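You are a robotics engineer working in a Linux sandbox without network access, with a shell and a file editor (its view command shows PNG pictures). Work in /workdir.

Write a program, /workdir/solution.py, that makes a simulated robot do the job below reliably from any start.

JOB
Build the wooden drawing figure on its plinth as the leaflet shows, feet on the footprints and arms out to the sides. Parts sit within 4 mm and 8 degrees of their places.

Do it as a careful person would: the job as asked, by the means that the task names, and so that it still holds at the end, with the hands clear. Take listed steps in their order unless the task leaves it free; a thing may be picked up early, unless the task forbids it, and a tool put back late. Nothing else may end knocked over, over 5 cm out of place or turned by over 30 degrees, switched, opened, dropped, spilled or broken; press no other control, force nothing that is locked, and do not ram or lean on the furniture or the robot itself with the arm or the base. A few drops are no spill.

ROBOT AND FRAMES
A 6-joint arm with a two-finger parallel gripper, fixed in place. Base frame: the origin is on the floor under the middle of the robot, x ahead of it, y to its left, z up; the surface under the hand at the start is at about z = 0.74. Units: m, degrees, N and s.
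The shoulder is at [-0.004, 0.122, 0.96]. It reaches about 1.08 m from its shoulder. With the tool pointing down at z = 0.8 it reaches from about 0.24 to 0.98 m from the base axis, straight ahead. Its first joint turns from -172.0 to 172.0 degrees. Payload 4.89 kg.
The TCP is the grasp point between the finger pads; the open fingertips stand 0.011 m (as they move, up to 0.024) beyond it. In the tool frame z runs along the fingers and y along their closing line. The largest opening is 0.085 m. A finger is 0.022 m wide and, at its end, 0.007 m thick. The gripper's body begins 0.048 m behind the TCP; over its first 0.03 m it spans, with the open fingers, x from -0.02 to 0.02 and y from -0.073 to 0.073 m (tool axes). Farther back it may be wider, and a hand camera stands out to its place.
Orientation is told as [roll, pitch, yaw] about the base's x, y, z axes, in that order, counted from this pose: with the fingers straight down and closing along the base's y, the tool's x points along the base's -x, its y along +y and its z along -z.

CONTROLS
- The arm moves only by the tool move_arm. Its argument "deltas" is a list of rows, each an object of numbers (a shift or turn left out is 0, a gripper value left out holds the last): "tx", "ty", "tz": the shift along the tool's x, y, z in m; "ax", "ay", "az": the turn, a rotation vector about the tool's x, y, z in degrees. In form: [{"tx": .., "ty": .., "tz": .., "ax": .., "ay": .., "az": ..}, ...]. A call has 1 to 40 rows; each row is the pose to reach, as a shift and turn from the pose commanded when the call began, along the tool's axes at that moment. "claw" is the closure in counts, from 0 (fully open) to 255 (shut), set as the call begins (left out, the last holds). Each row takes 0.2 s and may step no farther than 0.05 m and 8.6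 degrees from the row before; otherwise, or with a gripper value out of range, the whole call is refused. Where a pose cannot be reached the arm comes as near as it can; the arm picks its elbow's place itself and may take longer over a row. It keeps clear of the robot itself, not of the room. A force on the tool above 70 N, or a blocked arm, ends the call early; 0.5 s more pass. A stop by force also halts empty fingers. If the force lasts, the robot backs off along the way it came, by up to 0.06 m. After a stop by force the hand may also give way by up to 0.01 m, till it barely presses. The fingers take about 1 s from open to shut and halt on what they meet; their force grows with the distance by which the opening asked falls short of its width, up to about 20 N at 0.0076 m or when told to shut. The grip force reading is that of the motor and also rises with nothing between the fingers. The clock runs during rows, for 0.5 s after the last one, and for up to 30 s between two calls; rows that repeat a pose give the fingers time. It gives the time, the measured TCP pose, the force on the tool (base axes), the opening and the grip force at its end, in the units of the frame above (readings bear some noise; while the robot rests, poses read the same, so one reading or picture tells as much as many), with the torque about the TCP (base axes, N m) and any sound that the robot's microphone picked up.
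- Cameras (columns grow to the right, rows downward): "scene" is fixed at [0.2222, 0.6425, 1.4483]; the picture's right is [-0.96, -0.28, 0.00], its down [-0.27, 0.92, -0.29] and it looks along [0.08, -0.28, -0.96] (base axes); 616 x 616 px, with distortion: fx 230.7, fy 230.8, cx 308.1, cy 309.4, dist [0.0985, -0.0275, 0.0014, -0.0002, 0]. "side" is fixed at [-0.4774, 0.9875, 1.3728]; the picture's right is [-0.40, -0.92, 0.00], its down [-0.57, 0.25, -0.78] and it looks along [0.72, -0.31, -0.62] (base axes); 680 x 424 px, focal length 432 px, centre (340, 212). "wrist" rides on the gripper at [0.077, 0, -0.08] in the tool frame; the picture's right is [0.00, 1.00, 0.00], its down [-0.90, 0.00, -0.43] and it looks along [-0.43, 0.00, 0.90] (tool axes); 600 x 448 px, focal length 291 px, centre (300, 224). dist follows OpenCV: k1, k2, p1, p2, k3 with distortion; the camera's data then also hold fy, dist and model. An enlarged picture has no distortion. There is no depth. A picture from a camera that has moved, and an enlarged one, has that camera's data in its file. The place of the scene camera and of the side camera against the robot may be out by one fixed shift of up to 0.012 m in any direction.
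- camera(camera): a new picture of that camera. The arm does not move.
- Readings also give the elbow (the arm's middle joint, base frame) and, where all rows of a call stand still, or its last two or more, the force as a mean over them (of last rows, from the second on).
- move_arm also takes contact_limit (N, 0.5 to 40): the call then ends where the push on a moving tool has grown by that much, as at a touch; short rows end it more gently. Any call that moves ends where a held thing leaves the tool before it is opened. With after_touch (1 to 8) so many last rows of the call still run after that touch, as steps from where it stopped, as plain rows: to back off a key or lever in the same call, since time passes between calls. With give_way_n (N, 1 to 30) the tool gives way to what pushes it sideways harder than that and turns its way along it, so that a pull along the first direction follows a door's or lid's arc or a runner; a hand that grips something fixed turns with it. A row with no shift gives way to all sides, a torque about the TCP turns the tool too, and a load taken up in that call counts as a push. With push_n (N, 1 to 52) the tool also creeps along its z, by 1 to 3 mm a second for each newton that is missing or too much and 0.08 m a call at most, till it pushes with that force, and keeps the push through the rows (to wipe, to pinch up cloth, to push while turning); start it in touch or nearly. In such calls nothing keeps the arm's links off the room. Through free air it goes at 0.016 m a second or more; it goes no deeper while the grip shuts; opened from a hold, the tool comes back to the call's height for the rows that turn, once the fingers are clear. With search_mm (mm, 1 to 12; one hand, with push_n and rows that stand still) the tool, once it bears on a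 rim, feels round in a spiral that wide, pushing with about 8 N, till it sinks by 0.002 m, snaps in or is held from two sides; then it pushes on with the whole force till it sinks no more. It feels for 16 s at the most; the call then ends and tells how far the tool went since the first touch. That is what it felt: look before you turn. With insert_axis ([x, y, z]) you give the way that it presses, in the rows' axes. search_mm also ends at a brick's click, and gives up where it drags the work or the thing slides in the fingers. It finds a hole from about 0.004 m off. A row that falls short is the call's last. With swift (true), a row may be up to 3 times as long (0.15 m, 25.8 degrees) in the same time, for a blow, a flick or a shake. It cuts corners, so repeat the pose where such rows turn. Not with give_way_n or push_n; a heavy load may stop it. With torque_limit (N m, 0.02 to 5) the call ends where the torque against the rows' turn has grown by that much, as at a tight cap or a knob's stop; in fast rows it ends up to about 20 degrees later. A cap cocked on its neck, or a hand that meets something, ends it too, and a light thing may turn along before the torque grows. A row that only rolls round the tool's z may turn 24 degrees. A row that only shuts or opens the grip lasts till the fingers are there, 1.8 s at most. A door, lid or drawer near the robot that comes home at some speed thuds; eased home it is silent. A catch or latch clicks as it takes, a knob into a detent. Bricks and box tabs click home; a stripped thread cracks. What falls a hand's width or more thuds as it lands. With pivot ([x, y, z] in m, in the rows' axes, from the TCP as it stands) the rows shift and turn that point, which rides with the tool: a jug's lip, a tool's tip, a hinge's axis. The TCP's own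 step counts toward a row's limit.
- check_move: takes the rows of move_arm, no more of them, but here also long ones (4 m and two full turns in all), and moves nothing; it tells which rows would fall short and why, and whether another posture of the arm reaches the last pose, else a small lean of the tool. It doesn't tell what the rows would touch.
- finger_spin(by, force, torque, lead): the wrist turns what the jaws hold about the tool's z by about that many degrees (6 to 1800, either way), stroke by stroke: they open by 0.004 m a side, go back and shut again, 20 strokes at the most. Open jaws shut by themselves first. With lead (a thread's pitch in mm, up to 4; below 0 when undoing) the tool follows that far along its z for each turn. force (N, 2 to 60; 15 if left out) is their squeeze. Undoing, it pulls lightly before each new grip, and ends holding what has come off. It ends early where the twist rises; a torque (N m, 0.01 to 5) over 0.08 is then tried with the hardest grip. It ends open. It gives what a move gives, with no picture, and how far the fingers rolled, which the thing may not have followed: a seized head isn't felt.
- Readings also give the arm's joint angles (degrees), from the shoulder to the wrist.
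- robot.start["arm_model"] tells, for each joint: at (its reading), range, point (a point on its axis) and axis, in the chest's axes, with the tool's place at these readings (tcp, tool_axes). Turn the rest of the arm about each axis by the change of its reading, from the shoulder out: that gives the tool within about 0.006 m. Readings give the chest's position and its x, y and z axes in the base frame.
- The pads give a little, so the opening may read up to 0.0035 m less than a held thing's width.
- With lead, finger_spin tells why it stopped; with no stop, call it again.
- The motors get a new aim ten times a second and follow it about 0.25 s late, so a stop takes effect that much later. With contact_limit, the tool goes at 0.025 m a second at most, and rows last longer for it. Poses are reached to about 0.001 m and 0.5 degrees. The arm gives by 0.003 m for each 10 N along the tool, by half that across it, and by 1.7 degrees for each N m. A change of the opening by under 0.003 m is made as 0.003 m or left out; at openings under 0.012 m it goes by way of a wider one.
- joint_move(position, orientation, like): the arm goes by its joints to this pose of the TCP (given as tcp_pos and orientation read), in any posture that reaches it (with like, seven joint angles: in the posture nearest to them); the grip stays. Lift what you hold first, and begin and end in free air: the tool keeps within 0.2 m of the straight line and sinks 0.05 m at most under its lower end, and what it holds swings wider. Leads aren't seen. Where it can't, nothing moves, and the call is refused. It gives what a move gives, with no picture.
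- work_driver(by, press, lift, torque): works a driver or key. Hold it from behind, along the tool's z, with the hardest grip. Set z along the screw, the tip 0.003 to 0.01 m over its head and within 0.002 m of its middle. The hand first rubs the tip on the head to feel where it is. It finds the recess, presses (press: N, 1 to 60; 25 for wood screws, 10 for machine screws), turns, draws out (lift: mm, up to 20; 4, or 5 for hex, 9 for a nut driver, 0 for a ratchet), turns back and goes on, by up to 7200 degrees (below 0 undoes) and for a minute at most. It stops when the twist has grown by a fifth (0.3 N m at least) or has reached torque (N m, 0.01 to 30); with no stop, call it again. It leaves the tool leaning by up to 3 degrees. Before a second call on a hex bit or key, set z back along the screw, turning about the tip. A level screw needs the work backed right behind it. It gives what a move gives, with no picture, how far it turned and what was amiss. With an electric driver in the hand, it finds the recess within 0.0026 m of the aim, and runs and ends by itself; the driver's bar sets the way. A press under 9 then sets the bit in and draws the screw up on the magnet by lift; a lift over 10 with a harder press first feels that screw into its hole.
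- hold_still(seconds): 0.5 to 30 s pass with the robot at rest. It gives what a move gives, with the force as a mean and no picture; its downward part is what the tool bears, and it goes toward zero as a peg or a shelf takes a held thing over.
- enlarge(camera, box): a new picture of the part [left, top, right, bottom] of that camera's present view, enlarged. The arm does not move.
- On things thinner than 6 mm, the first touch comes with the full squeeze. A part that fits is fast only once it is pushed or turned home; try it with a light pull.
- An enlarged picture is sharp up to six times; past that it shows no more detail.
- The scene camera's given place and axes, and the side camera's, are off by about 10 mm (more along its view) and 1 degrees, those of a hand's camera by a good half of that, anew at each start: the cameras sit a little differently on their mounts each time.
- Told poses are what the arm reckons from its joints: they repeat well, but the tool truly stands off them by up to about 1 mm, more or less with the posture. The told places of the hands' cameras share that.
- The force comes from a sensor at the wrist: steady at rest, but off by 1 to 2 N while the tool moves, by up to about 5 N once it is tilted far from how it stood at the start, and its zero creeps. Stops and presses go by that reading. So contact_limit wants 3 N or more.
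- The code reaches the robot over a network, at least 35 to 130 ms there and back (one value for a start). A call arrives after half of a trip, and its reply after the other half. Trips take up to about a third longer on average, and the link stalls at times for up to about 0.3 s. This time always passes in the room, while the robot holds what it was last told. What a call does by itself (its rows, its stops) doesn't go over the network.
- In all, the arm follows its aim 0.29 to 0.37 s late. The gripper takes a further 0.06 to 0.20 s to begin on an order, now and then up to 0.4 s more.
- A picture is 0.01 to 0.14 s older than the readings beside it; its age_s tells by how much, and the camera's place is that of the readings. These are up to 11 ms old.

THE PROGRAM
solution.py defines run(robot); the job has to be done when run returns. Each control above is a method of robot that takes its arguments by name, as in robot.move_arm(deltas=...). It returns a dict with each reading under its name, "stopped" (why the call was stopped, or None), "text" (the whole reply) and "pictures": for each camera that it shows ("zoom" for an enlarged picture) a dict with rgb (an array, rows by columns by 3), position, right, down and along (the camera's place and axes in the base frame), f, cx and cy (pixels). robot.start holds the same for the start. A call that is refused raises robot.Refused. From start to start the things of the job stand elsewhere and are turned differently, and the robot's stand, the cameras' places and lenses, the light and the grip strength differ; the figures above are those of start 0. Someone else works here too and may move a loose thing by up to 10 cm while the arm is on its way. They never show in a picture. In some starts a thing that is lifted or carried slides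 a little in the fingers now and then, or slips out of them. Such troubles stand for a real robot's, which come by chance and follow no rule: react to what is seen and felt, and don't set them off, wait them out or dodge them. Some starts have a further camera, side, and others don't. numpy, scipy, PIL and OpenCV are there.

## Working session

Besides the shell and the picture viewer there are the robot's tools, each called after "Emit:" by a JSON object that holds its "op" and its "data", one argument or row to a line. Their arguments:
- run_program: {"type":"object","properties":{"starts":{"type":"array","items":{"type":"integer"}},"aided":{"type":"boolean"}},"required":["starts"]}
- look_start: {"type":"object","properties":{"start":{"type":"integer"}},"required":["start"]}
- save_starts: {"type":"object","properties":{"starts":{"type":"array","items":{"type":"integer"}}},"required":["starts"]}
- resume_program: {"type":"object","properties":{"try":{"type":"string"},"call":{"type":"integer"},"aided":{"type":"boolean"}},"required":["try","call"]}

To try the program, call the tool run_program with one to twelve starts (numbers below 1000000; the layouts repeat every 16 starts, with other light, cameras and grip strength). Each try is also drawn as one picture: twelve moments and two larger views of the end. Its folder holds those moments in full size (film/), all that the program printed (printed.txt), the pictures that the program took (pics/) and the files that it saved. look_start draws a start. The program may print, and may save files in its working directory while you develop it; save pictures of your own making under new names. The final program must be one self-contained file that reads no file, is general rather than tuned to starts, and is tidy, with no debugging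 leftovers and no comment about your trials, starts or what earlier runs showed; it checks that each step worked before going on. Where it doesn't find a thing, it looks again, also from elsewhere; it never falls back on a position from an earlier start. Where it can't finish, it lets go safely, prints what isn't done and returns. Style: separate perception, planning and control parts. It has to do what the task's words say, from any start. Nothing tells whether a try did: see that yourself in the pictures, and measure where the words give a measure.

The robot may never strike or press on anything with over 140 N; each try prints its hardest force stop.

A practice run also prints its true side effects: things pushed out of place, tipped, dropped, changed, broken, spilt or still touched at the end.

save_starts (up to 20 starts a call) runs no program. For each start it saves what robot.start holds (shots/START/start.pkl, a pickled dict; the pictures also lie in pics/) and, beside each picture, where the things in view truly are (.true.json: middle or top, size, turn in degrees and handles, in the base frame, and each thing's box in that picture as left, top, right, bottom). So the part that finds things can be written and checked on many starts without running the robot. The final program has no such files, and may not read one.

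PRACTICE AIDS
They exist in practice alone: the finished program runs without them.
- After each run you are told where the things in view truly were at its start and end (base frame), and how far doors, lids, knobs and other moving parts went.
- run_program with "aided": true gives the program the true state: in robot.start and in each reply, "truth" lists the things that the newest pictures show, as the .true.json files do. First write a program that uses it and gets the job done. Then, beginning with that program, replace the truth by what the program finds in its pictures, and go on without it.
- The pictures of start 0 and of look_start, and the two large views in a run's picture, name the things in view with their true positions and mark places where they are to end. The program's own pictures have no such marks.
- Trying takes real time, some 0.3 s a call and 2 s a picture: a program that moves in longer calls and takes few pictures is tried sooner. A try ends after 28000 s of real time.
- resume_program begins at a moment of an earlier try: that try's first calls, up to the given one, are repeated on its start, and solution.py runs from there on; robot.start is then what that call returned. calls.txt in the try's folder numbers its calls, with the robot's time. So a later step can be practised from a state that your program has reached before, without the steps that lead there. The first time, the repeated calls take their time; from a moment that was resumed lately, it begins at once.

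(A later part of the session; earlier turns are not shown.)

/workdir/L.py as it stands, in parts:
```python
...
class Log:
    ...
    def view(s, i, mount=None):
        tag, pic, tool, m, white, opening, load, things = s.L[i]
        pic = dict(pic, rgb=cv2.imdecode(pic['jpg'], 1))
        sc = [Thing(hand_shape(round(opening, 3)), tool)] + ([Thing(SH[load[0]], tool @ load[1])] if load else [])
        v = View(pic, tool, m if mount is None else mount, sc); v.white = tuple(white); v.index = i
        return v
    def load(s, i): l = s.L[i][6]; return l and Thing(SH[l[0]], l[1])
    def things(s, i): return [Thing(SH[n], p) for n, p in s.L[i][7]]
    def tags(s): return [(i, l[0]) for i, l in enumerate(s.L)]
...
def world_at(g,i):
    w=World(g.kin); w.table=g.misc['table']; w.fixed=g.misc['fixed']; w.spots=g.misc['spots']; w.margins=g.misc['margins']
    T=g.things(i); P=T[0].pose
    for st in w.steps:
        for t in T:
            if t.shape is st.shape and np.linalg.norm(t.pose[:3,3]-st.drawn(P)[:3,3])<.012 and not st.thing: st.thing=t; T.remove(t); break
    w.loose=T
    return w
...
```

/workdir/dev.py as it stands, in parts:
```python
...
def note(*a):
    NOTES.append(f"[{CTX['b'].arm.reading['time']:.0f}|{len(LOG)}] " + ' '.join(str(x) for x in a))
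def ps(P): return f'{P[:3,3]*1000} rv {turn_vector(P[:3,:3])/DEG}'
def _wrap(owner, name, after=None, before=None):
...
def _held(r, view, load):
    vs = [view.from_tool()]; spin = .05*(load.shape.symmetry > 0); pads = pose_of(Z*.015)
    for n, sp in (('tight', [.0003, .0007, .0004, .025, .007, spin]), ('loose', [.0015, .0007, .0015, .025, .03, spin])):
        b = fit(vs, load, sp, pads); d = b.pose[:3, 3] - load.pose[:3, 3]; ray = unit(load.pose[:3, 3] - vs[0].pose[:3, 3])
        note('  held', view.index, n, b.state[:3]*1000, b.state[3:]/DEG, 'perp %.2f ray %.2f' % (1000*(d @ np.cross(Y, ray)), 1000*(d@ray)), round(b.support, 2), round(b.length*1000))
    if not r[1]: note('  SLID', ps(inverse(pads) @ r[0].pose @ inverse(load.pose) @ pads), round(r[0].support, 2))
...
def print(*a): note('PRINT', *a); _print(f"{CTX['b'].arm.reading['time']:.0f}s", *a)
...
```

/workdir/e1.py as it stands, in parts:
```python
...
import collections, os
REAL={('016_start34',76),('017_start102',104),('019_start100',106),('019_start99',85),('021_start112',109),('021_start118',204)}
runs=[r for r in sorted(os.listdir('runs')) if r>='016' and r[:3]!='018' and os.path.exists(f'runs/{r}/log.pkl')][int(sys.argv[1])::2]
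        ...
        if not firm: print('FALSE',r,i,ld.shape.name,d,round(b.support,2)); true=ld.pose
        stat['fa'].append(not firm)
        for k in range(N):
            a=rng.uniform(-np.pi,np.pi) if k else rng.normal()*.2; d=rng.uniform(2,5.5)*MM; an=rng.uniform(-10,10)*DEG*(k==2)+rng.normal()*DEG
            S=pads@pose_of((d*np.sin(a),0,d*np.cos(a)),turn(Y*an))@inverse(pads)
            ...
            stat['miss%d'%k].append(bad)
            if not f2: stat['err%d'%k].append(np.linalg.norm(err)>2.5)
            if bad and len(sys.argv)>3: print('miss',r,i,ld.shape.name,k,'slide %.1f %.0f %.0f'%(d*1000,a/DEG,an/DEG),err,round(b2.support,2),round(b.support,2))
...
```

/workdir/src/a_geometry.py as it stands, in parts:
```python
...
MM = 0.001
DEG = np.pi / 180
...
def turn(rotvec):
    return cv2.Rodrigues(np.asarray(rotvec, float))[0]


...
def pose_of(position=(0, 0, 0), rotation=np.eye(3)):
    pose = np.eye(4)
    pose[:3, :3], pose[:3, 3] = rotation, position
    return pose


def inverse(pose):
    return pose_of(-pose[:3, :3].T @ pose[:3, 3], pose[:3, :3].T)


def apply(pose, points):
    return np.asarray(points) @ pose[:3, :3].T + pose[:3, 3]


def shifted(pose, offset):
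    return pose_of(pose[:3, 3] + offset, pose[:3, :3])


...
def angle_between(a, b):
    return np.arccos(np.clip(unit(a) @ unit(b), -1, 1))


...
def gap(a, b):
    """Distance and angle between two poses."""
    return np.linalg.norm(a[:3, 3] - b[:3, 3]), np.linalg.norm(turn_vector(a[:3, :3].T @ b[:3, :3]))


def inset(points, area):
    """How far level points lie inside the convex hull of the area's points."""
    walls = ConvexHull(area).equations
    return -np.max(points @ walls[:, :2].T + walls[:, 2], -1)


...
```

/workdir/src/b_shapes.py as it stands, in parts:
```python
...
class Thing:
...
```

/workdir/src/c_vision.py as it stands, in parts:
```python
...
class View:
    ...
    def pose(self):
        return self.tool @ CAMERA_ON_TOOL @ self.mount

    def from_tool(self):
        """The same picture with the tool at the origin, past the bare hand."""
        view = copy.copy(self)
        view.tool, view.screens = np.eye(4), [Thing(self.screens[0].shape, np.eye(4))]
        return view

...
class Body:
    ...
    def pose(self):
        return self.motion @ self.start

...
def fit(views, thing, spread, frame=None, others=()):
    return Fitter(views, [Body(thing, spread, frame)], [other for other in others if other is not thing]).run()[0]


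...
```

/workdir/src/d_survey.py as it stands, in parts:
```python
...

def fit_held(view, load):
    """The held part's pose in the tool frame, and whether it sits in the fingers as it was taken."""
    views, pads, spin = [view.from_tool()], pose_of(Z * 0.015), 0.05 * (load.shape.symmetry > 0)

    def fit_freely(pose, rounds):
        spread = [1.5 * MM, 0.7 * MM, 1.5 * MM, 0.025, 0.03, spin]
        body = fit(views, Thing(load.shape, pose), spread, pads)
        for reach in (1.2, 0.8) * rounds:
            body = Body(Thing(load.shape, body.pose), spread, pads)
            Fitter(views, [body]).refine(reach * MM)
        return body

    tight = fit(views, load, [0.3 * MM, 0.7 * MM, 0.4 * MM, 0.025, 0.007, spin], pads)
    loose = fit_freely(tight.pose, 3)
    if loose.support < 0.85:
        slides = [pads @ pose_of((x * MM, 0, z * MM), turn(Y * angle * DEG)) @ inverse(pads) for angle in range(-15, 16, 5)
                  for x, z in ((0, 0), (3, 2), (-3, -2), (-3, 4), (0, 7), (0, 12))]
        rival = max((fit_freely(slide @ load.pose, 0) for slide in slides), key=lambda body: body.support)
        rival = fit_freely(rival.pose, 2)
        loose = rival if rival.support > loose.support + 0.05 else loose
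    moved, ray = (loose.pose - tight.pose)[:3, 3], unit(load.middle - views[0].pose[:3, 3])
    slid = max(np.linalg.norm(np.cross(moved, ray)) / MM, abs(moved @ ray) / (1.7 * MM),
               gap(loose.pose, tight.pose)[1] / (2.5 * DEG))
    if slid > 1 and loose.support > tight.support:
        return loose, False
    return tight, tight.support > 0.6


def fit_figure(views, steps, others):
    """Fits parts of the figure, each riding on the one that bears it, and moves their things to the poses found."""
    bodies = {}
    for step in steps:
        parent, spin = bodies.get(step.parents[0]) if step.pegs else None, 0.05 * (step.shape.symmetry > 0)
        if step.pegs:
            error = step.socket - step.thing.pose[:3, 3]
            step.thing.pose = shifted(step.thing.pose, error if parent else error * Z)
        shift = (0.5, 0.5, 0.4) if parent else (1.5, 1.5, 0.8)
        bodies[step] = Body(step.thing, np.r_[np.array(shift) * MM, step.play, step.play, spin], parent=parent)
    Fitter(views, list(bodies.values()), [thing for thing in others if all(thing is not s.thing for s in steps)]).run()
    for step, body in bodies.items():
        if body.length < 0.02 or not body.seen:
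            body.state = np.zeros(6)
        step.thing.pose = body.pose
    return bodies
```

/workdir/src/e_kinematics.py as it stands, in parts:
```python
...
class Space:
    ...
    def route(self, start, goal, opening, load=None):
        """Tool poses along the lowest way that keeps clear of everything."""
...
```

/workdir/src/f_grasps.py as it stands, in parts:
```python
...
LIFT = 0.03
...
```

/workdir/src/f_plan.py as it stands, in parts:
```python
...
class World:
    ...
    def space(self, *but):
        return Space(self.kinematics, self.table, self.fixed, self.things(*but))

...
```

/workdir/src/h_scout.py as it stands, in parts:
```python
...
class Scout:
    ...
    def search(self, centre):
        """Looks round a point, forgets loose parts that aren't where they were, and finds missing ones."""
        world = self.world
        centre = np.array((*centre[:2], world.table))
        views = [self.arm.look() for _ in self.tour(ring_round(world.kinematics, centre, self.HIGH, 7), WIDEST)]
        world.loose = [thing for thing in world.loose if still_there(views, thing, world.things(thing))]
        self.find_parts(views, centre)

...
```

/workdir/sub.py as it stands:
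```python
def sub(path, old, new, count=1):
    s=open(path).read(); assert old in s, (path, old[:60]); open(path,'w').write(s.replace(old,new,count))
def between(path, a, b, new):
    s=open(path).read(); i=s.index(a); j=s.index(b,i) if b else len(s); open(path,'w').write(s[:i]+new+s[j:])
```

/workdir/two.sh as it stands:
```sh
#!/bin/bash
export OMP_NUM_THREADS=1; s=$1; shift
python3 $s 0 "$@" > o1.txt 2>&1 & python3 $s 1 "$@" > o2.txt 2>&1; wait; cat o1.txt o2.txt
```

View /workdir/v/a.png

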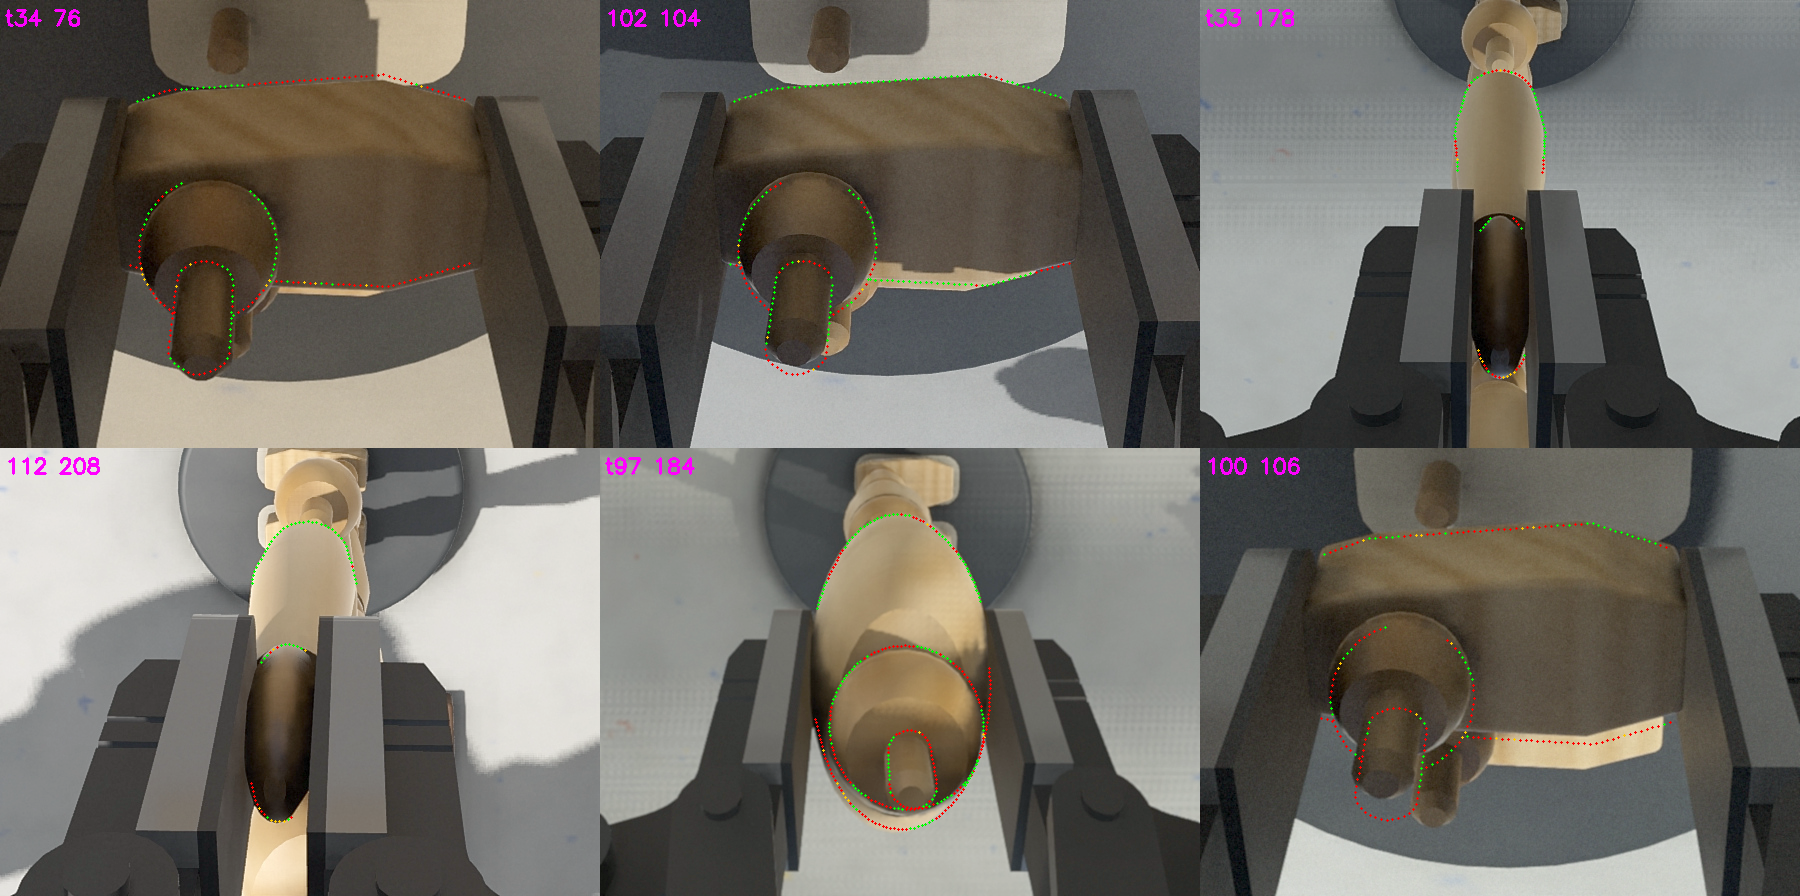

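```bash
cd /workdir && python3 - <<'EOF'
from sub import *
between('src/d_survey.py','def fit_held(','def fit_figure(','''def fit_held(view, load):
    """The held part's pose in the tool frame, and whether it hangs as it was taken but for its height.

    One picture tells little about distance, so only slides along the fingers and turns between them are weighed.
    """
    views, pads, spin = [view.from_tool()], pose_of(Z * 0.015), 0.05 * (load.shape.symmetry > 0)
    taken = fit(views, load, [0.3 * MM, 0.7 * MM, 0.4 * MM, 0.025, 0.007, spin], pads)
    slides = [pose_of(Z * shift * MM, turn(Y * angle * DEG)) for shift in (-3, 0, 3, 6, 10) for angle in range(-15, 16, 5)]
    rolls = [pose_of(rotation=turn(X * angle * DEG)) for angle in (-14, -7, 7, 14)]
    slid = max((fit(views, Thing(load.shape, pads @ motion @ inverse(pads) @ load.pose),
                    [0.3 * MM, 0.7 * MM, 1.5 * MM, 0.03, 0.04, spin], pads) for motion in slides + rolls),
               key=lambda body: body.support - 0.3 * gap(body.pose, taken.pose)[1])
    shift, tilt = view.tool[:3, :3] @ (slid.pose - taken.pose)[:3, 3], angle_between(slid.pose[:3, 2], taken.pose[:3, 2])
    if slid.support < taken.support + 0.05 or (np.linalg.norm(shift) < 1.5 * MM and tilt < 2.5 * DEG):
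        return taken, taken.support > 0.55
    return slid, slid.support > 0.75 and np.linalg.norm(shift[:2]) < 1.2 * MM and abs(shift[2]) < 8 * MM and tilt < 2.5 * DEG


''')
s=open('e1.py').read()
s=s.replace("('016_start34',76),('017_start102',104),","")
s=s.replace("a=rng.uniform(-np.pi,np.pi) if k else rng.normal()*.2; d=rng.uniform(2,5.5)*MM","a=rng.uniform(-np.pi,np.pi) if k==1 else rng.normal()*.08; d=rng.uniform(-3,7)*MM*(1 if k<2 else .3)")
s=s.replace("+rng.normal()*DEG","+rng.normal()*.5*DEG")
s=s.replace("        stat['fa'].append(not firm)\n","        stat['fa'].append(not firm)\n        if firm and gap(b.pose,ld.pose)[0]>1.8*MM: print('adopted',r,i,ld.shape.name,d,round(b.support,2))\n")
s=s.replace("if not f2: stat","stat['regrasp%d'%k].append(not f2)\n            if 1: stat")
open('e1.py','w').write(s)
EOF
time ./two.sh e1.py 0
```

```text
REAL missed 019_start99 85 foot [-0.52 -0.    6.52] rv [ 0.1   0.4  -0.69] 0.94
REAL missed 021_start112 109 shin [ 0.09  0.04 -2.18] rv [-0.17 -0.12 -0.  ] 0.9
{'fa': (0, 73)}
REAL seen 019_start100 106 foot [-0.59 -0.59  2.33] rv [ 0.11 -3.21  0.61] 0.89
REAL seen 021_start118 204 upper arm [ 0.09 -0.31 -0.47] rv [-12.51  -0.8    0.58] 0.84
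FALSE 021_start118 277 forearm [-1.32 -0.22  1.83] rv [0.2  0.13 0.27] 0.73
FALSE 021_start124 197 forearm [-0.04  0.12 -0.48] rv [-0.02 -9.78  0.44] 0.97
FALSE 021_start124 242 forearm [-0.31 -0.35  9.53] rv [ 0.84 -1.64  0.73] 0.87
FALSE 021_start124 274 forearm [-1.09 -0.39  9.99] rv [ 0.83 -1.19  1.43] 0.86
FALSE 021_start124 282 forearm [-0.17 -0.17 -0.49] rv [-0.13 -9.78  0.13] 0.94
{'fa': (5, 93)}
real	0m43.762s
user	1m18.049s
sys	0m0.376s
```

```bash
cd /workdir && cat > e4.py <<'EOF'
from L import *
import os
REAL={('019_start100',106),('019_start99',85),('021_start112',109),('021_start118',204)}
runs=[r for r in sorted(os.listdir('runs')) if r>='016' and r[:3]!='018' and os.path.exists(f'runs/{r}/log.pkl')][int(sys.argv[1])::2]
rng=np.random.default_rng(0); pads=pose_of(Z*.015); out=[]
def cands(view,load):
    views, spin = [view.from_tool()], 0.05 * (load.shape.symmetry > 0)
    taken = fit(views, load, [0.3 * MM, 0.7 * MM, 0.4 * MM, 0.025, 0.007, spin], pads)
    slides = [pose_of(Z * shift * MM, turn(Y * angle * DEG)) for shift in (-3, 0, 3, 6, 10) for angle in range(-15, 16, 5)]
    rolls = [pose_of(rotation=turn(X * angle * DEG)) for angle in (-14, -7, 7, 14)]
    B=[taken]+[fit(views, Thing(load.shape, pads @ m @ inverse(pads) @ load.pose),[0.3 * MM, 0.7 * MM, 1.5 * MM, 0.03, 0.04, spin], pads) for m in slides + rolls]
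    return [(b.pose,b.support,b.presence,b.length) for b in B]
for r in runs:
    g=Log(r)
    for i,t in g.tags():
        if not t.startswith('check_grasp/fit_on'): continue
        v=g.view(i); ld=g.load(i); c=cands(v,ld)
        out.append((r,i,ld.shape.name,'real' if (r,i) in REAL else 'none',v.tool,c[0][0],c))
        if (r,i) in REAL: continue
        for k in ('z','ry'):
            S=pose_of(Z*rng.choice([-1,1,1])*rng.uniform(2,6.5)*MM) if k=='z' else pose_of(Z*rng.uniform(0,2.5)*MM,turn(Y*rng.choice([-1,1])*rng.uniform(3,12)*DEG))
            out.append((r,i,ld.shape.name,k,v.tool,c[0][0],cands(v,Thing(ld.shape,pads@inverse(S)@inverse(pads)@c[0][0]))))
pickle.dump(out,open(f'v/held{sys.argv[1]}.pkl','wb'))
EOF
time ./two.sh e4.py
cat > q.py <<'EOF'
from L import *
import collections
D=pickle.load(open('v/held0.pkl','rb'))+pickle.load(open('v/held1.pkl','rb'))
def ev(score,margin,pen,show=False):
    st=collections.Counter()
    for r,i,name,kind,tool,true,c in D:
        tk=c[0]; f=lambda b:score(b,tk)-pen*(gap(b[0],tk[0])[1]/(10*DEG)+gap(b[0],tk[0])[0]/.01)
        sl=max(c[1:],key=f)
        shift,tilt=tool[:3,:3]@(sl[0]-tk[0])[:3,3],angle_between(sl[0][:3,2],tk[0][:3,2])
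        if f(sl)<f(tk)+margin or (np.linalg.norm(shift)<1.5*MM and tilt<2.5*DEG): b,firm,ad=tk,tk[2]>.7,False
        else: b,firm,ad=sl,sl[1]>.75 and np.linalg.norm(shift[:2])<1.2*MM and abs(shift[2])<8*MM and tilt<2.5*DEG,True
        e=tool[:3,:3]@(b[0]-true)[:3,3]; et=angle_between(b[0][:3,2],true[:3,2])
        if kind=='none':
            st['fa']+=not firm; st['fadopt']+=ad
            if show and (ad or not firm): print('false',r,i,name,e*1000,et/DEG)
        elif kind=='real': st['real']+=ad
        else:
            bad=firm and (np.linalg.norm(e[:2])>1.4*MM or et>5*DEG or abs(e[2])>3*MM)
            st[kind+' bad']+=bad; st[kind+' regrasp']+=not firm; st[kind+' wrong']+=(not firm) and (np.linalg.norm(e)>3*MM or et>4*DEG)
            if show and bad: print('bad',kind,r,i,name,e*1000,round(et/DEG,1))
    return {k:int(v) for k,v in sorted(st.items())}
print(len(D))
S={'sup':lambda b,t:b[1],'pres':lambda b,t:b[2],'both':lambda b,t:(b[1]+b[2])/2}
for n,s in S.items():
    for m in (.03,.06,.09):
        for pen in (0.01,.03): print(n,m,pen,ev(s,m,pen))
for n,s in S.items():
    for m in (3,5,8):
        for pen in (1,3): print(n+'L',m,pen,ev(lambda b,t:s(b,t)*t[3]*1000,m,pen))
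EOF
python3 q.py
```

```text
502
sup 0.03 0.01 {'fa': 6, 'fadopt': 6, 'real': 4, 'ry bad': 0, 'ry regrasp': 162, 'ry wrong': 7, 'z bad': 0, 'z regrasp': 52, 'z wrong': 6}
sup 0.03 0.03 {'fa': 6, 'fadopt': 5, 'real': 4, 'ry bad': 0, 'ry regrasp': 162, 'ry wrong': 7, 'z bad': 0, 'z regrasp': 53, 'z wrong': 6}
sup 0.06 0.01 {'fa': 6, 'fadopt': 5, 'real': 4, 'ry bad': 0, 'ry regrasp': 161, 'ry wrong': 7, 'z bad': 0, 'z regrasp': 52, 'z wrong': 6}
sup 0.06 0.03 {'fa': 5, 'fadopt': 4, 'real': 4, 'ry bad': 0, 'ry regrasp': 161, 'ry wrong': 7, 'z bad': 0, 'z regrasp': 53, 'z wrong': 6}
sup 0.09 0.01 {'fa': 6, 'fadopt': 5, 'real': 4, 'ry bad': 1, 'ry regrasp': 160, 'ry wrong': 7, 'z bad': 0, 'z regrasp': 52, 'z wrong': 6}
sup 0.09 0.03 {'fa': 4, 'fadopt': 3, 'real': 4, 'ry bad': 2, 'ry regrasp': 158, 'ry wrong': 7, 'z bad': 0, 'z regrasp': 53, 'z wrong': 6}
pres 0.03 0.01 {'fa': 4, 'fadopt': 5, 'real': 3, 'ry bad': 4, 'ry regrasp': 153, 'ry wrong': 10, 'z bad': 3, 'z regrasp': 54, 'z wrong': 9}
pres 0.03 0.03 {'fa': 1, 'fadopt': 2, 'real': 3, 'ry bad': 6, 'ry regrasp': 150, 'ry wrong': 10, 'z bad': 4, 'z regrasp': 49, 'z wrong': 6}
pres 0.06 0.01 {'fa': 1, 'fadopt': 1, 'real': 3, 'ry bad': 10, 'ry regrasp': 146, 'ry wrong': 10, 'z bad': 6, 'z regrasp': 51, 'z wrong': 9}
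pres 0.06 0.03 {'fa': 1, 'fadopt': 1, 'real': 2, 'ry bad': 17, 'ry regrasp': 137, 'ry wrong': 9, 'z bad': 7, 'z regrasp': 45, 'z wrong': 6}
pres 0.09 0.01 {'fa': 1, 'fadopt': 0, 'real': 2, 'ry bad': 21, 'ry regrasp': 133, 'ry wrong': 9, 'z bad': 8, 'z regrasp': 48, 'z wrong': 9}
pres 0.09 0.03 {'fa': 1, 'fadopt': 0, 'real': 2, 'ry bad': 30, 'ry regrasp': 124, 'ry wrong': 8, 'z bad': 8, 'z regrasp': 44, 'z wrong': 6}
both 0.03 0.01 {'fa': 6, 'fadopt': 6, 'real': 3, 'ry bad': 0, 'ry regrasp': 162, 'ry wrong': 6, 'z bad': 1, 'z regrasp': 52, 'z wrong': 6}
both 0.03 0.03 {'fa': 5, 'fadopt': 5, 'real': 3, 'ry bad': 0, 'ry regrasp': 161, 'ry wrong': 6, 'z bad': 1, 'z regrasp': 51, 'z wrong': 5}
both 0.06 0.01 {'fa': 5, 'fadopt': 4, 'real': 3, 'ry bad': 0, 'ry regrasp': 161, 'ry wrong': 6, 'z bad': 1, 'z regrasp': 52, 'z wrong': 6}
both 0.06 0.03 {'fa': 1, 'fadopt': 0, 'real': 3, 'ry bad': 0, 'ry regrasp': 160, 'ry wrong': 6, 'z bad': 2, 'z regrasp': 50, 'z wrong': 5}
both 0.09 0.01 {'fa': 1, 'fadopt': 0, 'real': 3, 'ry bad': 3, 'ry regrasp': 154, 'ry wrong': 6, 'z bad': 3, 'z regrasp': 50, 'z wrong': 6}
both 0.09 0.03 {'fa': 1, 'fadopt': 0, 'real': 3, 'ry bad': 7, 'ry regrasp': 150, 'ry wrong': 6, 'z bad': 3, 'z regrasp': 48, 'z wrong': 5}
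supL 3 1 {'fa': 3, 'fadopt': 3, 'real': 4, 'ry bad': 0, 'ry regrasp': 162, 'ry wrong': 7, 'z bad': 0, 'z regrasp': 52, 'z wrong': 6}
supL 3 3 {'fa': 2, 'fadopt': 2, 'real': 4, 'ry bad': 1, 'ry regrasp': 161, 'ry wrong': 6, 'z bad': 0, 'z regrasp': 52, 'z wrong': 6}
supL 5 1 {'fa': 2, 'fadopt': 1, 'real': 4, 'ry bad': 1, 'ry regrasp': 161, 'ry wrong': 6, 'z bad': 0, 'z regrasp': 52, 'z wrong': 6}
supL 5 3 {'fa': 2, 'fadopt': 1, 'real': 4, 'ry bad': 2, 'ry regrasp': 160, 'ry wrong': 5, 'z bad': 1, 'z regrasp': 51, 'z wrong': 5}
supL 8 1 {'fa': 2, 'fadopt': 1, 'real': 4, 'ry bad': 2, 'ry regrasp': 159, 'ry wrong': 5, 'z bad': 1, 'z regrasp': 51, 'z wrong': 5}
supL 8 3 {'fa': 2, 'fadopt': 1, 'real': 4, 'ry bad': 3, 'ry regrasp': 158, 'ry wrong': 4, 'z bad': 1, 'z regrasp': 51, 'z wrong': 5}
presL 3 1 {'fa': 1, 'fadopt': 1, 'real': 3, 'ry bad': 3, 'ry regrasp': 156, 'ry wrong': 9, 'z bad': 3, 'z regrasp': 54, 'z wrong': 9}
presL 3 3 {'fa': 1, 'fadopt': 1, 'real': 3, 'ry bad': 5, 'ry regrasp': 153, 'ry wrong': 7, 'z bad': 4, 'z regrasp': 49, 'z wrong': 4}
presL 5 1 {'fa': 1, 'fadopt': 1, 'real': 3, 'ry bad': 7, 'ry regrasp': 151, 'ry wrong': 8, 'z bad': 5, 'z regrasp': 52, 'z wrong': 9}
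presL 5 3 {'fa': 1, 'fadopt': 0, 'real': 3, 'ry bad': 11, 'ry regrasp': 146, 'ry wrong': 6, 'z bad': 6, 'z regrasp': 45, 'z wrong': 3}
presL 8 1 {'fa': 1, 'fadopt': 0, 'real': 3, 'ry bad': 13, 'ry regrasp': 143, 'ry wrong': 7, 'z bad': 7, 'z regrasp': 48, 'z wrong': 7}
presL 8 3 {'fa': 1, 'fadopt': 0, 'real': 3, 'ry bad': 16, 'ry regrasp': 139, 'ry wrong': 6, 'z bad': 7, 'z regrasp': 44, 'z wrong': 3}
bothL 3 1 {'fa': 2, 'fadopt': 2, 'real': 3, 'ry bad': 0, 'ry regrasp': 162, 'ry wrong': 6, 'z bad': 1, 'z regrasp': 52, 'z wrong': 6}
bothL 3 3 {'fa': 2, 'fadopt': 2, 'real': 3, 'ry bad': 1, 'ry regrasp': 160, 'ry wrong': 5, 'z bad': 0, 'z regrasp': 51, 'z wrong': 5}
bothL 5 1 {'fa': 1, 'fadopt': 1, 'real': 3, 'ry bad': 1, 'ry regrasp': 161, 'ry wrong': 5, 'z bad': 0, 'z regrasp': 52, 'z wrong': 6}
bothL 5 3 {'fa': 1, 'fadopt': 1, 'real': 3, 'ry bad': 3, 'ry regrasp': 158, 'ry wrong': 3, 'z bad': 1, 'z regrasp': 50, 'z wrong': 4}
bothL 8 1 {'fa': 1, 'fadopt': 1, 'real': 3, 'ry bad': 3, 'ry regrasp': 158, 'ry wrong': 3, 'z bad': 1, 'z regrasp': 50, 'z wrong': 5}
bothL 8 3 {'fa': 1, 'fadopt': 0, 'real': 3, 'ry bad': 3, 'ry regrasp': 157, 'ry wrong': 3, 'z bad': 1, 'z regrasp': 48, 'z wrong': 2}
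real	2m9.865s
user	3m49.721s
sys	0m0.355s
```

```bash
cd /workdir && python3 - <<'EOF'
from sub import *
between('src/d_survey.py','''    slid = max((fit(views, Thing(load.shape, pads @ motion''','def fit_figure(','''    rivals = [fit(views, Thing(load.shape, pads @ motion @ inverse(pads) @ load.pose),
                  [0.3 * MM, 0.7 * MM, 1.5 * MM, 0.03, 0.04, spin], pads) for motion in slides + rolls]
    gains = [(rival.support - taken.support) * taken.length - np.dot(gap(rival.pose, taken.pose), (0.2, 0.012))
             for rival in rivals]
    slid = rivals[np.argmax(gains)]
    shift, tilt = view.tool[:3, :3] @ (slid.pose - taken.pose)[:3, 3], angle_between(slid.pose[:3, 2], taken.pose[:3, 2])
    if max(gains) < 6 * MM or (np.linalg.norm(shift) < 1.5 * MM and tilt < 2.5 * DEG):
        return taken, taken.support > 0.5
    return slid, slid.support > 0.75 and np.linalg.norm(shift[:2]) < 1.2 * MM and abs(shift[2]) < 8 * MM and tilt < 2.5 * DEG


''')
EOF
time ./two.sh e1.py 0; sed -n '/^def _held/,/^_wrap(G, .fit_held/p' dev.py
```

```text
REAL missed 019_start99 85 foot [-0.52 -0.    6.52] rv [ 0.1   0.4  -0.69] 0.94
REAL missed 021_start112 109 shin [ 0.09  0.04 -2.18] rv [-0.17 -0.12 -0.  ] 0.9
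{'fa': (0, 73)}
REAL seen 019_start100 106 foot [-0.59 -0.59  2.33] rv [ 0.11 -3.21  0.61] 0.89
REAL seen 021_start118 204 upper arm [ 0.09 -0.31 -0.47] rv [-12.51  -0.8    0.58] 0.84
FALSE 021_start118 277 forearm [-1.32 -0.22  1.83] rv [0.2  0.13 0.27] 0.73
{'fa': (1, 93)}
def _held(r, view, load):
    vs = [view.from_tool()]; spin = .05*(load.shape.symmetry > 0); pads = pose_of(Z*.015)
    for n, sp in (('tight', [.0003, .0007, .0004, .025, .007, spin]), ('loose', [.0015, .0007, .0015, .025, .03, spin])):
        b = fit(vs, load, sp, pads); d = b.pose[:3, 3] - load.pose[:3, 3]; ray = unit(load.pose[:3, 3] - vs[0].pose[:3, 3])
        note('  held', view.index, n, b.state[:3]*1000, b.state[3:]/DEG, 'perp %.2f ray %.2f' % (1000*(d @ np.cross(Y, ray)), 1000*(d@ray)), round(b.support, 2), round(b.length*1000))
    if not r[1]: note('  SLID', ps(inverse(pads) @ r[0].pose @ inverse(load.pose) @ pads), round(r[0].support, 2))
_wrap(G, 'fit_held', _held)
real	0m45.648s
user	1m21.381s
sys	0m0.313s
```

```bash
cd /workdir && python3 - <<'EOF'
from sub import *
between('dev.py','def _held(r, view, load):',"_wrap(G, 'fit_held'",'''def _held(r, view, load):
    pads = pose_of(Z*.015)
    note('  held' if r[1] else '  SLID', view.index, ps(inverse(pads) @ r[0].pose @ inverse(load.pose) @ pads), round(r[0].support, 2), round(r[0].length*1000))
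''')
EOF
cat > q.py <<'EOF'
from L import *
import os,re
rows=[]
for r in sorted(os.listdir('runs')):
    if not os.path.exists(f'runs/{r}/notes.txt') or not os.path.exists(f'runs/{r}/log.pkl') or r[:3]=='018': continue
    lines=open(f'runs/{r}/notes.txt').read().split('\n'); g=None
    for k,l in enumerate(lines):
        m=re.search(r'PRINT Trouble: the ([a-z ]+) (slipped out|was dropped)',l)
        if not m: continue
        g=g or Log(r); i=int(re.search(r'\|(\d+)\]',l)[1]); T=g.things(min(i,len(g.L)-1)); back=inverse(T[0].pose)
        if m[2]=='slipped out':
            p=re.search(r'\[([-\d. ]+)\] \[[-\d. ]+\]$',lines[k-1]); p=apply(back,np.array(p[1].split(),float)/1000)
        else:
            d=[x for x in lines[:k] if 'DROP' in x][-1]; p=np.array(re.search(r'from \[(.*)\]',d)[1].split(),float)/1000
        nxt=next((x for x in lines[k:] if '=====' in x),None); land=None
        if nxt:
            j=int(re.search(r'\|(\d+)\]',nxt)[1])
            new=[t for t in g.things(min(j,len(g.L)-1)) if t.shape.name==m[1] and all(np.linalg.norm(t.middle-o.middle)>.01 for o in T)]
            if new: land=apply(back,new[0].middle)
        rows.append((p[2],r,m[1],m[2][:4],p,land))
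for z,r,n,k,p,land in sorted(rows,key=lambda x:x[0]):
    print('%.2f'%z,r,'%-10s'%n,k,p[:2],'LOST?' if land is None else '%s d=%.2f'%(land[:2],np.linalg.norm((land-p)[:2])))
EOF
python3 q.py
```

```text
0.06 019_start96 pelvis     slip [-0.16 -0.07] [-0.17 -0.08] d=0.02
0.08 014_start6 thigh      slip [0.48 0.  ] LOST?
0.08 016_start44 foot       slip [-0.02  0.12] LOST?
0.10 019_start99 foot       was  [-0.16 -0.1 ] [-0.16 -0.1 ] d=0.01
0.10 019_start100 foot       was  [-0.09 -0.12] [-0.12 -0.11] d=0.03
0.10 019_start97 foot       was  [-0.02 -0.02] [-0.09 -0.01] d=0.07
0.10 021_start118 chest      slip [-0.23  0.01] [-0.19  0.05] d=0.06
0.10 017_start102 foot       was  [-0.11  0.03] [-0.12  0.04] d=0.01
0.11 019_start99 foot       was  [-0.02  0.05] LOST?
0.11 019_start96 foot       was  [-0.05  0.03] [-0.06  0.07] d=0.04
0.11 021_start112 shin       slip [-0.07  0.08] [-0.09  0.07] d=0.03
0.12 017_start97 chest      was  [-0.03 -0.21] [-0.08 -0.18] d=0.06
0.13 019_start100 pelvis     slip [-0.16 -0.11] [-0.15  0.01] d=0.12
0.15 021_start124 forearm    slip [-0.13 -0.13] [-0.16 -0.14] d=0.03
0.17 017_start102 upper arm  was  [ 0.31 -0.1 ] [0.34 0.04] d=0.14
0.17 021_start118 forearm    slip [0.27 0.11] [0.22 0.19] d=0.09
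0.18 019_start97 pelvis     was  [-0.08 -0.06] [-0.08 -0.07] d=0.00
0.18 017_start103 shin       was  [ 0.11 -0.03] [ 0.1  -0.03] d=0.00
0.21 017_start103 chest      was  [-0.12 -0.19] [-0.13 -0.16] d=0.03
0.22 017_start97 head       was  [0.11 0.11] LOST?
0.22 019_start100 pelvis     was  [-0.06 -0.17] [-0.19  0.01] d=0.22
0.23 019_start96 pelvis     slip [ 0.08 -0.16] LOST?
0.24 017_start102 head       was  [ 0.16 -0.19] [ 0.27 -0.12] d=0.13
0.25 019_start96 pelvis     was  [0.05 0.12] [0.03 0.15] d=0.04
0.26 014_start7 head       slip [-0.04  0.11] LOST?
0.27 017_start103 thigh      was  [0.11 0.05] [0.11 0.09] d=0.05
0.28 021_start124 forearm    slip [0.24 0.01] [0.23 0.01] d=0.01
0.30 017_start103 forearm    was  [ 0.09 -0.05] [ 0.06 -0.11] d=0.07
0.30 019_start100 upper arm  was  [ 0.18 -0.07] [0.15 0.06] d=0.14
0.32 019_start100 head       was  [ 0.25 -0.06] [ 0.25 -0.09] d=0.03
0.34 019_start97 head       was  [ 0.05 -0.05] LOST?
0.36 019_start100 upper arm  was  [ 0.01 -0.03] [-0.04 -0.08] d=0.07
0.38 021_start124 upper arm  slip [-0.03 -0.1 ] [-0.29 -0.02] d=0.26
0.40 021_start124 forearm    slip [ 0.11 -0.19] LOST?
```

```bash
cd /workdir && cat > e5.py <<'EOF'
# routes of the logged carries
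from L import *
import os
runs=[r for r in sorted(os.listdir('runs')) if r>='016' and r[:3] not in('018','020') and os.path.exists(f'runs/{r}/log.pkl')][int(sys.argv[1])::2]
tot=[]
def risk(way,load,w):
    P=np.array([apply(p,load.middle) for p in way]); e=inset(P[:,:2],w.top); h=np.maximum(P[:,2]-w.table,0)
    d=.3*np.exp(-np.maximum(e,0)/(.35*h+.01)); return d.mean(),d.sum()/50,h.max(),len(way)
for r in runs:
    g=Log(r); tags=g.tags()
    for i,t in tags[1:]:
        if g.L[i][6] and not g.L[i-1][6] and tags[i-1][1].startswith('take'):
            w=world_at(g,i); load=g.load(i); v=g.view(i)
            prev=[t for t in g.things(i-1) if t.shape is load.shape and all(np.linalg.norm(t.middle-o.middle)>.004 for o in g.things(i))]
            if not prev: continue
            start=shifted(prev[0].pose@inverse(load.pose),Z*LIFT)
            t0=time.time()
            try: way=w.space().route(start,v.tool,g.L[i][5],load)
            except NoWay as e: print(r,i,e); continue
            t0=time.time()-t0; k=risk(way,load,w); tot.append((*k,t0))
            if k[0]>float(sys.argv[2]): print(r,i,load.shape.name,t.split('/')[1],'mean %.3f sum %.3f hmax %.2f n %d'%k,'%.1fs'%t0,apply(inverse(w.plinth),prev[0].middle)[:2],apply(inverse(w.plinth),v.tool[:3,3]))
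tot=np.array(tot); np.set_printoptions(precision=4); print(len(tot),tot.mean(0),tot.max(0))
EOF
python3 - <<'EOF'
from sub import *
sub('L.py',"w.margins=g.misc['margins']\n    T=g.things(i); P=T[0].pose\n","w.margins=g.misc.get('margins')\n    T=g.things(i); P=T[0].pose\n    w.top=g.misc.get('top',apply(P,[(-.58,-.33,0),(.525,-.33,0),(.525,.3,0),(-.58,.3,0)])[:,:2])\n")
EOF
time ./two.sh e5.py 0.03
```

```text
016_start33 131 chest aim mean 0.053 sum 0.238 hmax 0.33 n 226 0.9s [-0.02 -0.21] [0.04 0.05 0.3 ]
016_start33 140 head aim mean 0.035 sum 0.146 hmax 0.34 n 209 0.9s [0.2  0.14] [-0.05 -0.03  0.35]
016_start33 149 upper arm aim mean 0.048 sum 0.137 hmax 0.36 n 142 1.4s [-0.2  -0.18] [-0.04  0.05  0.31]
016_start33 158 upper arm aim mean 0.033 sum 0.121 hmax 0.37 n 185 1.1s [ 0.25 -0.1 ] [ 0.03 -0.04  0.32]
016_start33 167 forearm aim mean 0.044 sum 0.170 hmax 0.41 n 193 0.7s [ 0.21 -0.01] [-0.05  0.05  0.36]
017_start102 174 thigh set_down mean 0.073 sum 0.347 hmax 0.07 n 239 0.8s [-0.05 -0.17] [-0.02 -0.19  0.08]
017_start102 179 thigh aim mean 0.034 sum 0.096 hmax 0.27 n 142 0.8s [-0.01 -0.18] [-0.01 -0.04  0.19]
017_start102 197 chest aim mean 0.039 sum 0.192 hmax 0.28 n 244 0.4s [-0.19 -0.14] [-0.05 -0.03  0.3 ]
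017_start102 224 head set_down mean 0.039 sum 0.276 hmax 0.31 n 354 3.2s [ 0.27 -0.12] [-0.13 -0.1   0.06]
017_start102 238 upper arm aim mean 0.033 sum 0.114 hmax 0.38 n 175 1.2s [ 0.25 -0.06] [-0.04  0.05  0.31]
017_start102 274 forearm aim mean 0.038 sum 0.110 hmax 0.40 n 143 1.1s [0.22 0.02] [-0.05  0.05  0.37]
019_start96 128 thigh aim mean 0.033 sum 0.122 hmax 0.27 n 185 1.2s [0.24 0.14] [-0.03 -0.03  0.19]
021_start118 123 shin set_down mean 0.083 sum 0.376 hmax 0.15 n 226 0.5s [ 0.1  -0.06] [ 0.   -0.17  0.07]
021_start118 184 chest views_round mean 0.050 sum 0.173 hmax 0.28 n 172 0.2s [ 0.03 -0.17] [-0.05 -0.03  0.3 ]
021_start118 193 head views_round mean 0.040 sum 0.151 hmax 0.34 n 187 1.0s [ 0.21 -0.13] [-0.05 -0.03  0.35]
021_start118 202 upper arm views_round mean 0.041 sum 0.200 hmax 0.39 n 246 1.8s [ 0.31 -0.13] [-0.04  0.05  0.31]
021_start118 210 upper arm views_round mean 0.036 sum 0.144 hmax 0.38 n 201 1.3s [ 0.17 -0.11] [-0.04  0.05  0.31]
021_start118 219 upper arm views_round mean 0.039 sum 0.208 hmax 0.30 n 266 1.3s [-0.21 -0.1 ] [0.1  0.05 0.31]
021_start118 248 forearm views_round mean 0.037 sum 0.099 hmax 0.39 n 133 1.0s [0.22 0.02] [-0.05  0.04  0.37]
021_start118 283 forearm views_round mean 0.036 sum 0.163 hmax 0.33 n 229 0.3s [-0.16 -0.08] [ 0.05 -0.03  0.37]
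021_start124 119 pelvis views_round mean 0.030 sum 0.067 hmax 0.25 n 112 1.0s [-0.16 -0.18] [-0.04 -0.03  0.23]
021_start124 137 head views_round mean 0.050 sum 0.248 hmax 0.33 n 249 0.8s [-0.07 -0.14] [0.06 0.02 0.35]
021_start124 167 upper arm views_round mean 0.042 sum 0.290 hmax 0.38 n 345 2.9s [ 0.23 -0.14] [-0.    0.05  0.34]
021_start124 176 upper arm set_down mean 0.036 sum 0.186 hmax 0.30 n 261 2.0s [-0.28 -0.03] [ 0.08 -0.15  0.05]
021_start124 186 upper arm views_round mean 0.044 sum 0.175 hmax 0.36 n 200 2.5s [-0.11 -0.14] [ 0.04 -0.04  0.32]
021_start124 195 forearm views_round mean 0.042 sum 0.109 hmax 0.39 n 130 1.2s [0.28 0.05] [-0.05  0.05  0.35]
021_start124 240 forearm views_round mean 0.036 sum 0.097 hmax 0.39 n 136 1.2s [0.23 0.01] [-0.05  0.05  0.35]
021_start124 267 forearm set_down mean 0.040 sum 0.164 hmax 0.12 n 207 1.1s [ 0.06 -0.17] [ 0.12 -0.14  0.06]
021_start124 272 forearm views_round mean 0.046 sum 0.192 hmax 0.41 n 209 1.4s [ 0.1  -0.16] [-0.05  0.05  0.35]
021_start124 280 forearm views_round mean 0.065 sum 0.373 hmax 0.38 n 286 1.8s [ 0.07 -0.15] [-0.05  0.05  0.35]
97 [  0.0195   0.0767   0.2172 174.6082   0.7333] [  0.0831   0.3756   0.4133 365.       3.2416]
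016_start34 136 chest aim mean 0.034 sum 0.076 hmax 0.33 n 113 0.6s [-0.12  0.1 ] [0.05 0.05 0.3 ]
016_start34 170 upper arm set_down mean 0.045 sum 0.205 hmax 0.36 n 227 1.2s [0.14 0.14] [-0.25 -0.08  0.06]
016_start47 123 pelvis aim mean 0.040 sum 0.181 hmax 0.26 n 226 0.9s [-0.05  0.12] [0.05 0.05 0.22]
016_start47 150 upper arm aim mean 0.033 sum 0.159 hmax 0.38 n 238 1.2s [ 0.21 -0.09] [-0.04  0.05  0.31]
016_start47 168 forearm aim mean 0.052 sum 0.170 hmax 0.40 n 164 0.8s [0.3  0.06] [-0.05  0.05  0.37]
017_start103 207 head aim mean 0.035 sum 0.100 hmax 0.33 n 143 0.4s [-0.13  0.12] [0.05 0.05 0.35]
017_start103 216 upper arm aim mean 0.057 sum 0.231 hmax 0.38 n 202 1.2s [ 0.39 -0.07] [-0.04  0.05  0.31]
017_start103 225 upper arm aim mean 0.046 sum 0.133 hmax 0.37 n 146 0.7s [0.06 0.12] [ 0.04 -0.04  0.32]
017_start103 234 forearm aim mean 0.048 sum 0.164 hmax 0.40 n 170 0.8s [0.27 0.04] [-0.05  0.05  0.37]
019_start100 265 upper arm aim mean 0.035 sum 0.090 hmax 0.37 n 130 0.9s [0.15 0.06] [-0.11 -0.03  0.31]
019_start100 311 upper arm aim mean 0.035 sum 0.120 hmax 0.37 n 171 0.9s [-0.19 -0.03] [ 0.05 -0.04  0.32]
019_start97 191 chest aim mean 0.051 sum 0.239 hmax 0.29 n 236 0.8s [-0.03 -0.21] [0.05 0.05 0.3 ]
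021_start112 188 upper arm views_round mean 0.085 sum 0.388 hmax 0.36 n 228 2.3s [0.34 0.18] [-0.04  0.05  0.31]
021_start112 197 upper arm views_round mean 0.032 sum 0.088 hmax 0.36 n 136 0.9s [ 0.13 -0.1 ] [ 0.04 -0.04  0.31]
021_start112 206 forearm views_round mean 0.058 sum 0.332 hmax 0.40 n 285 1.9s [0.29 0.05] [-0.05  0.05  0.36]
021_start122 124 pelvis views_round mean 0.031 sum 0.145 hmax 0.23 n 235 0.8s [-0.13 -0.11] [0.04 0.05 0.23]
021_start122 151 upper arm views_round mean 0.061 sum 0.343 hmax 0.39 n 282 1.5s [ 0.09 -0.24] [-0.04  0.05  0.31]
021_start122 160 upper arm views_round mean 0.046 sum 0.151 hmax 0.36 n 164 1.2s [ 0.06 -0.16] [ 0.03 -0.04  0.32]
021_start122 169 forearm views_round mean 0.050 sum 0.166 hmax 0.40 n 166 1.1s [0.28 0.06] [-0.05  0.05  0.36]
140 [  0.0126   0.0458   0.1716 139.3929   0.4322] [  0.0851   0.3879   0.4001 398.       2.3089]
real	1m12.298s
user	2m13.138s
sys	0m0.378s
```

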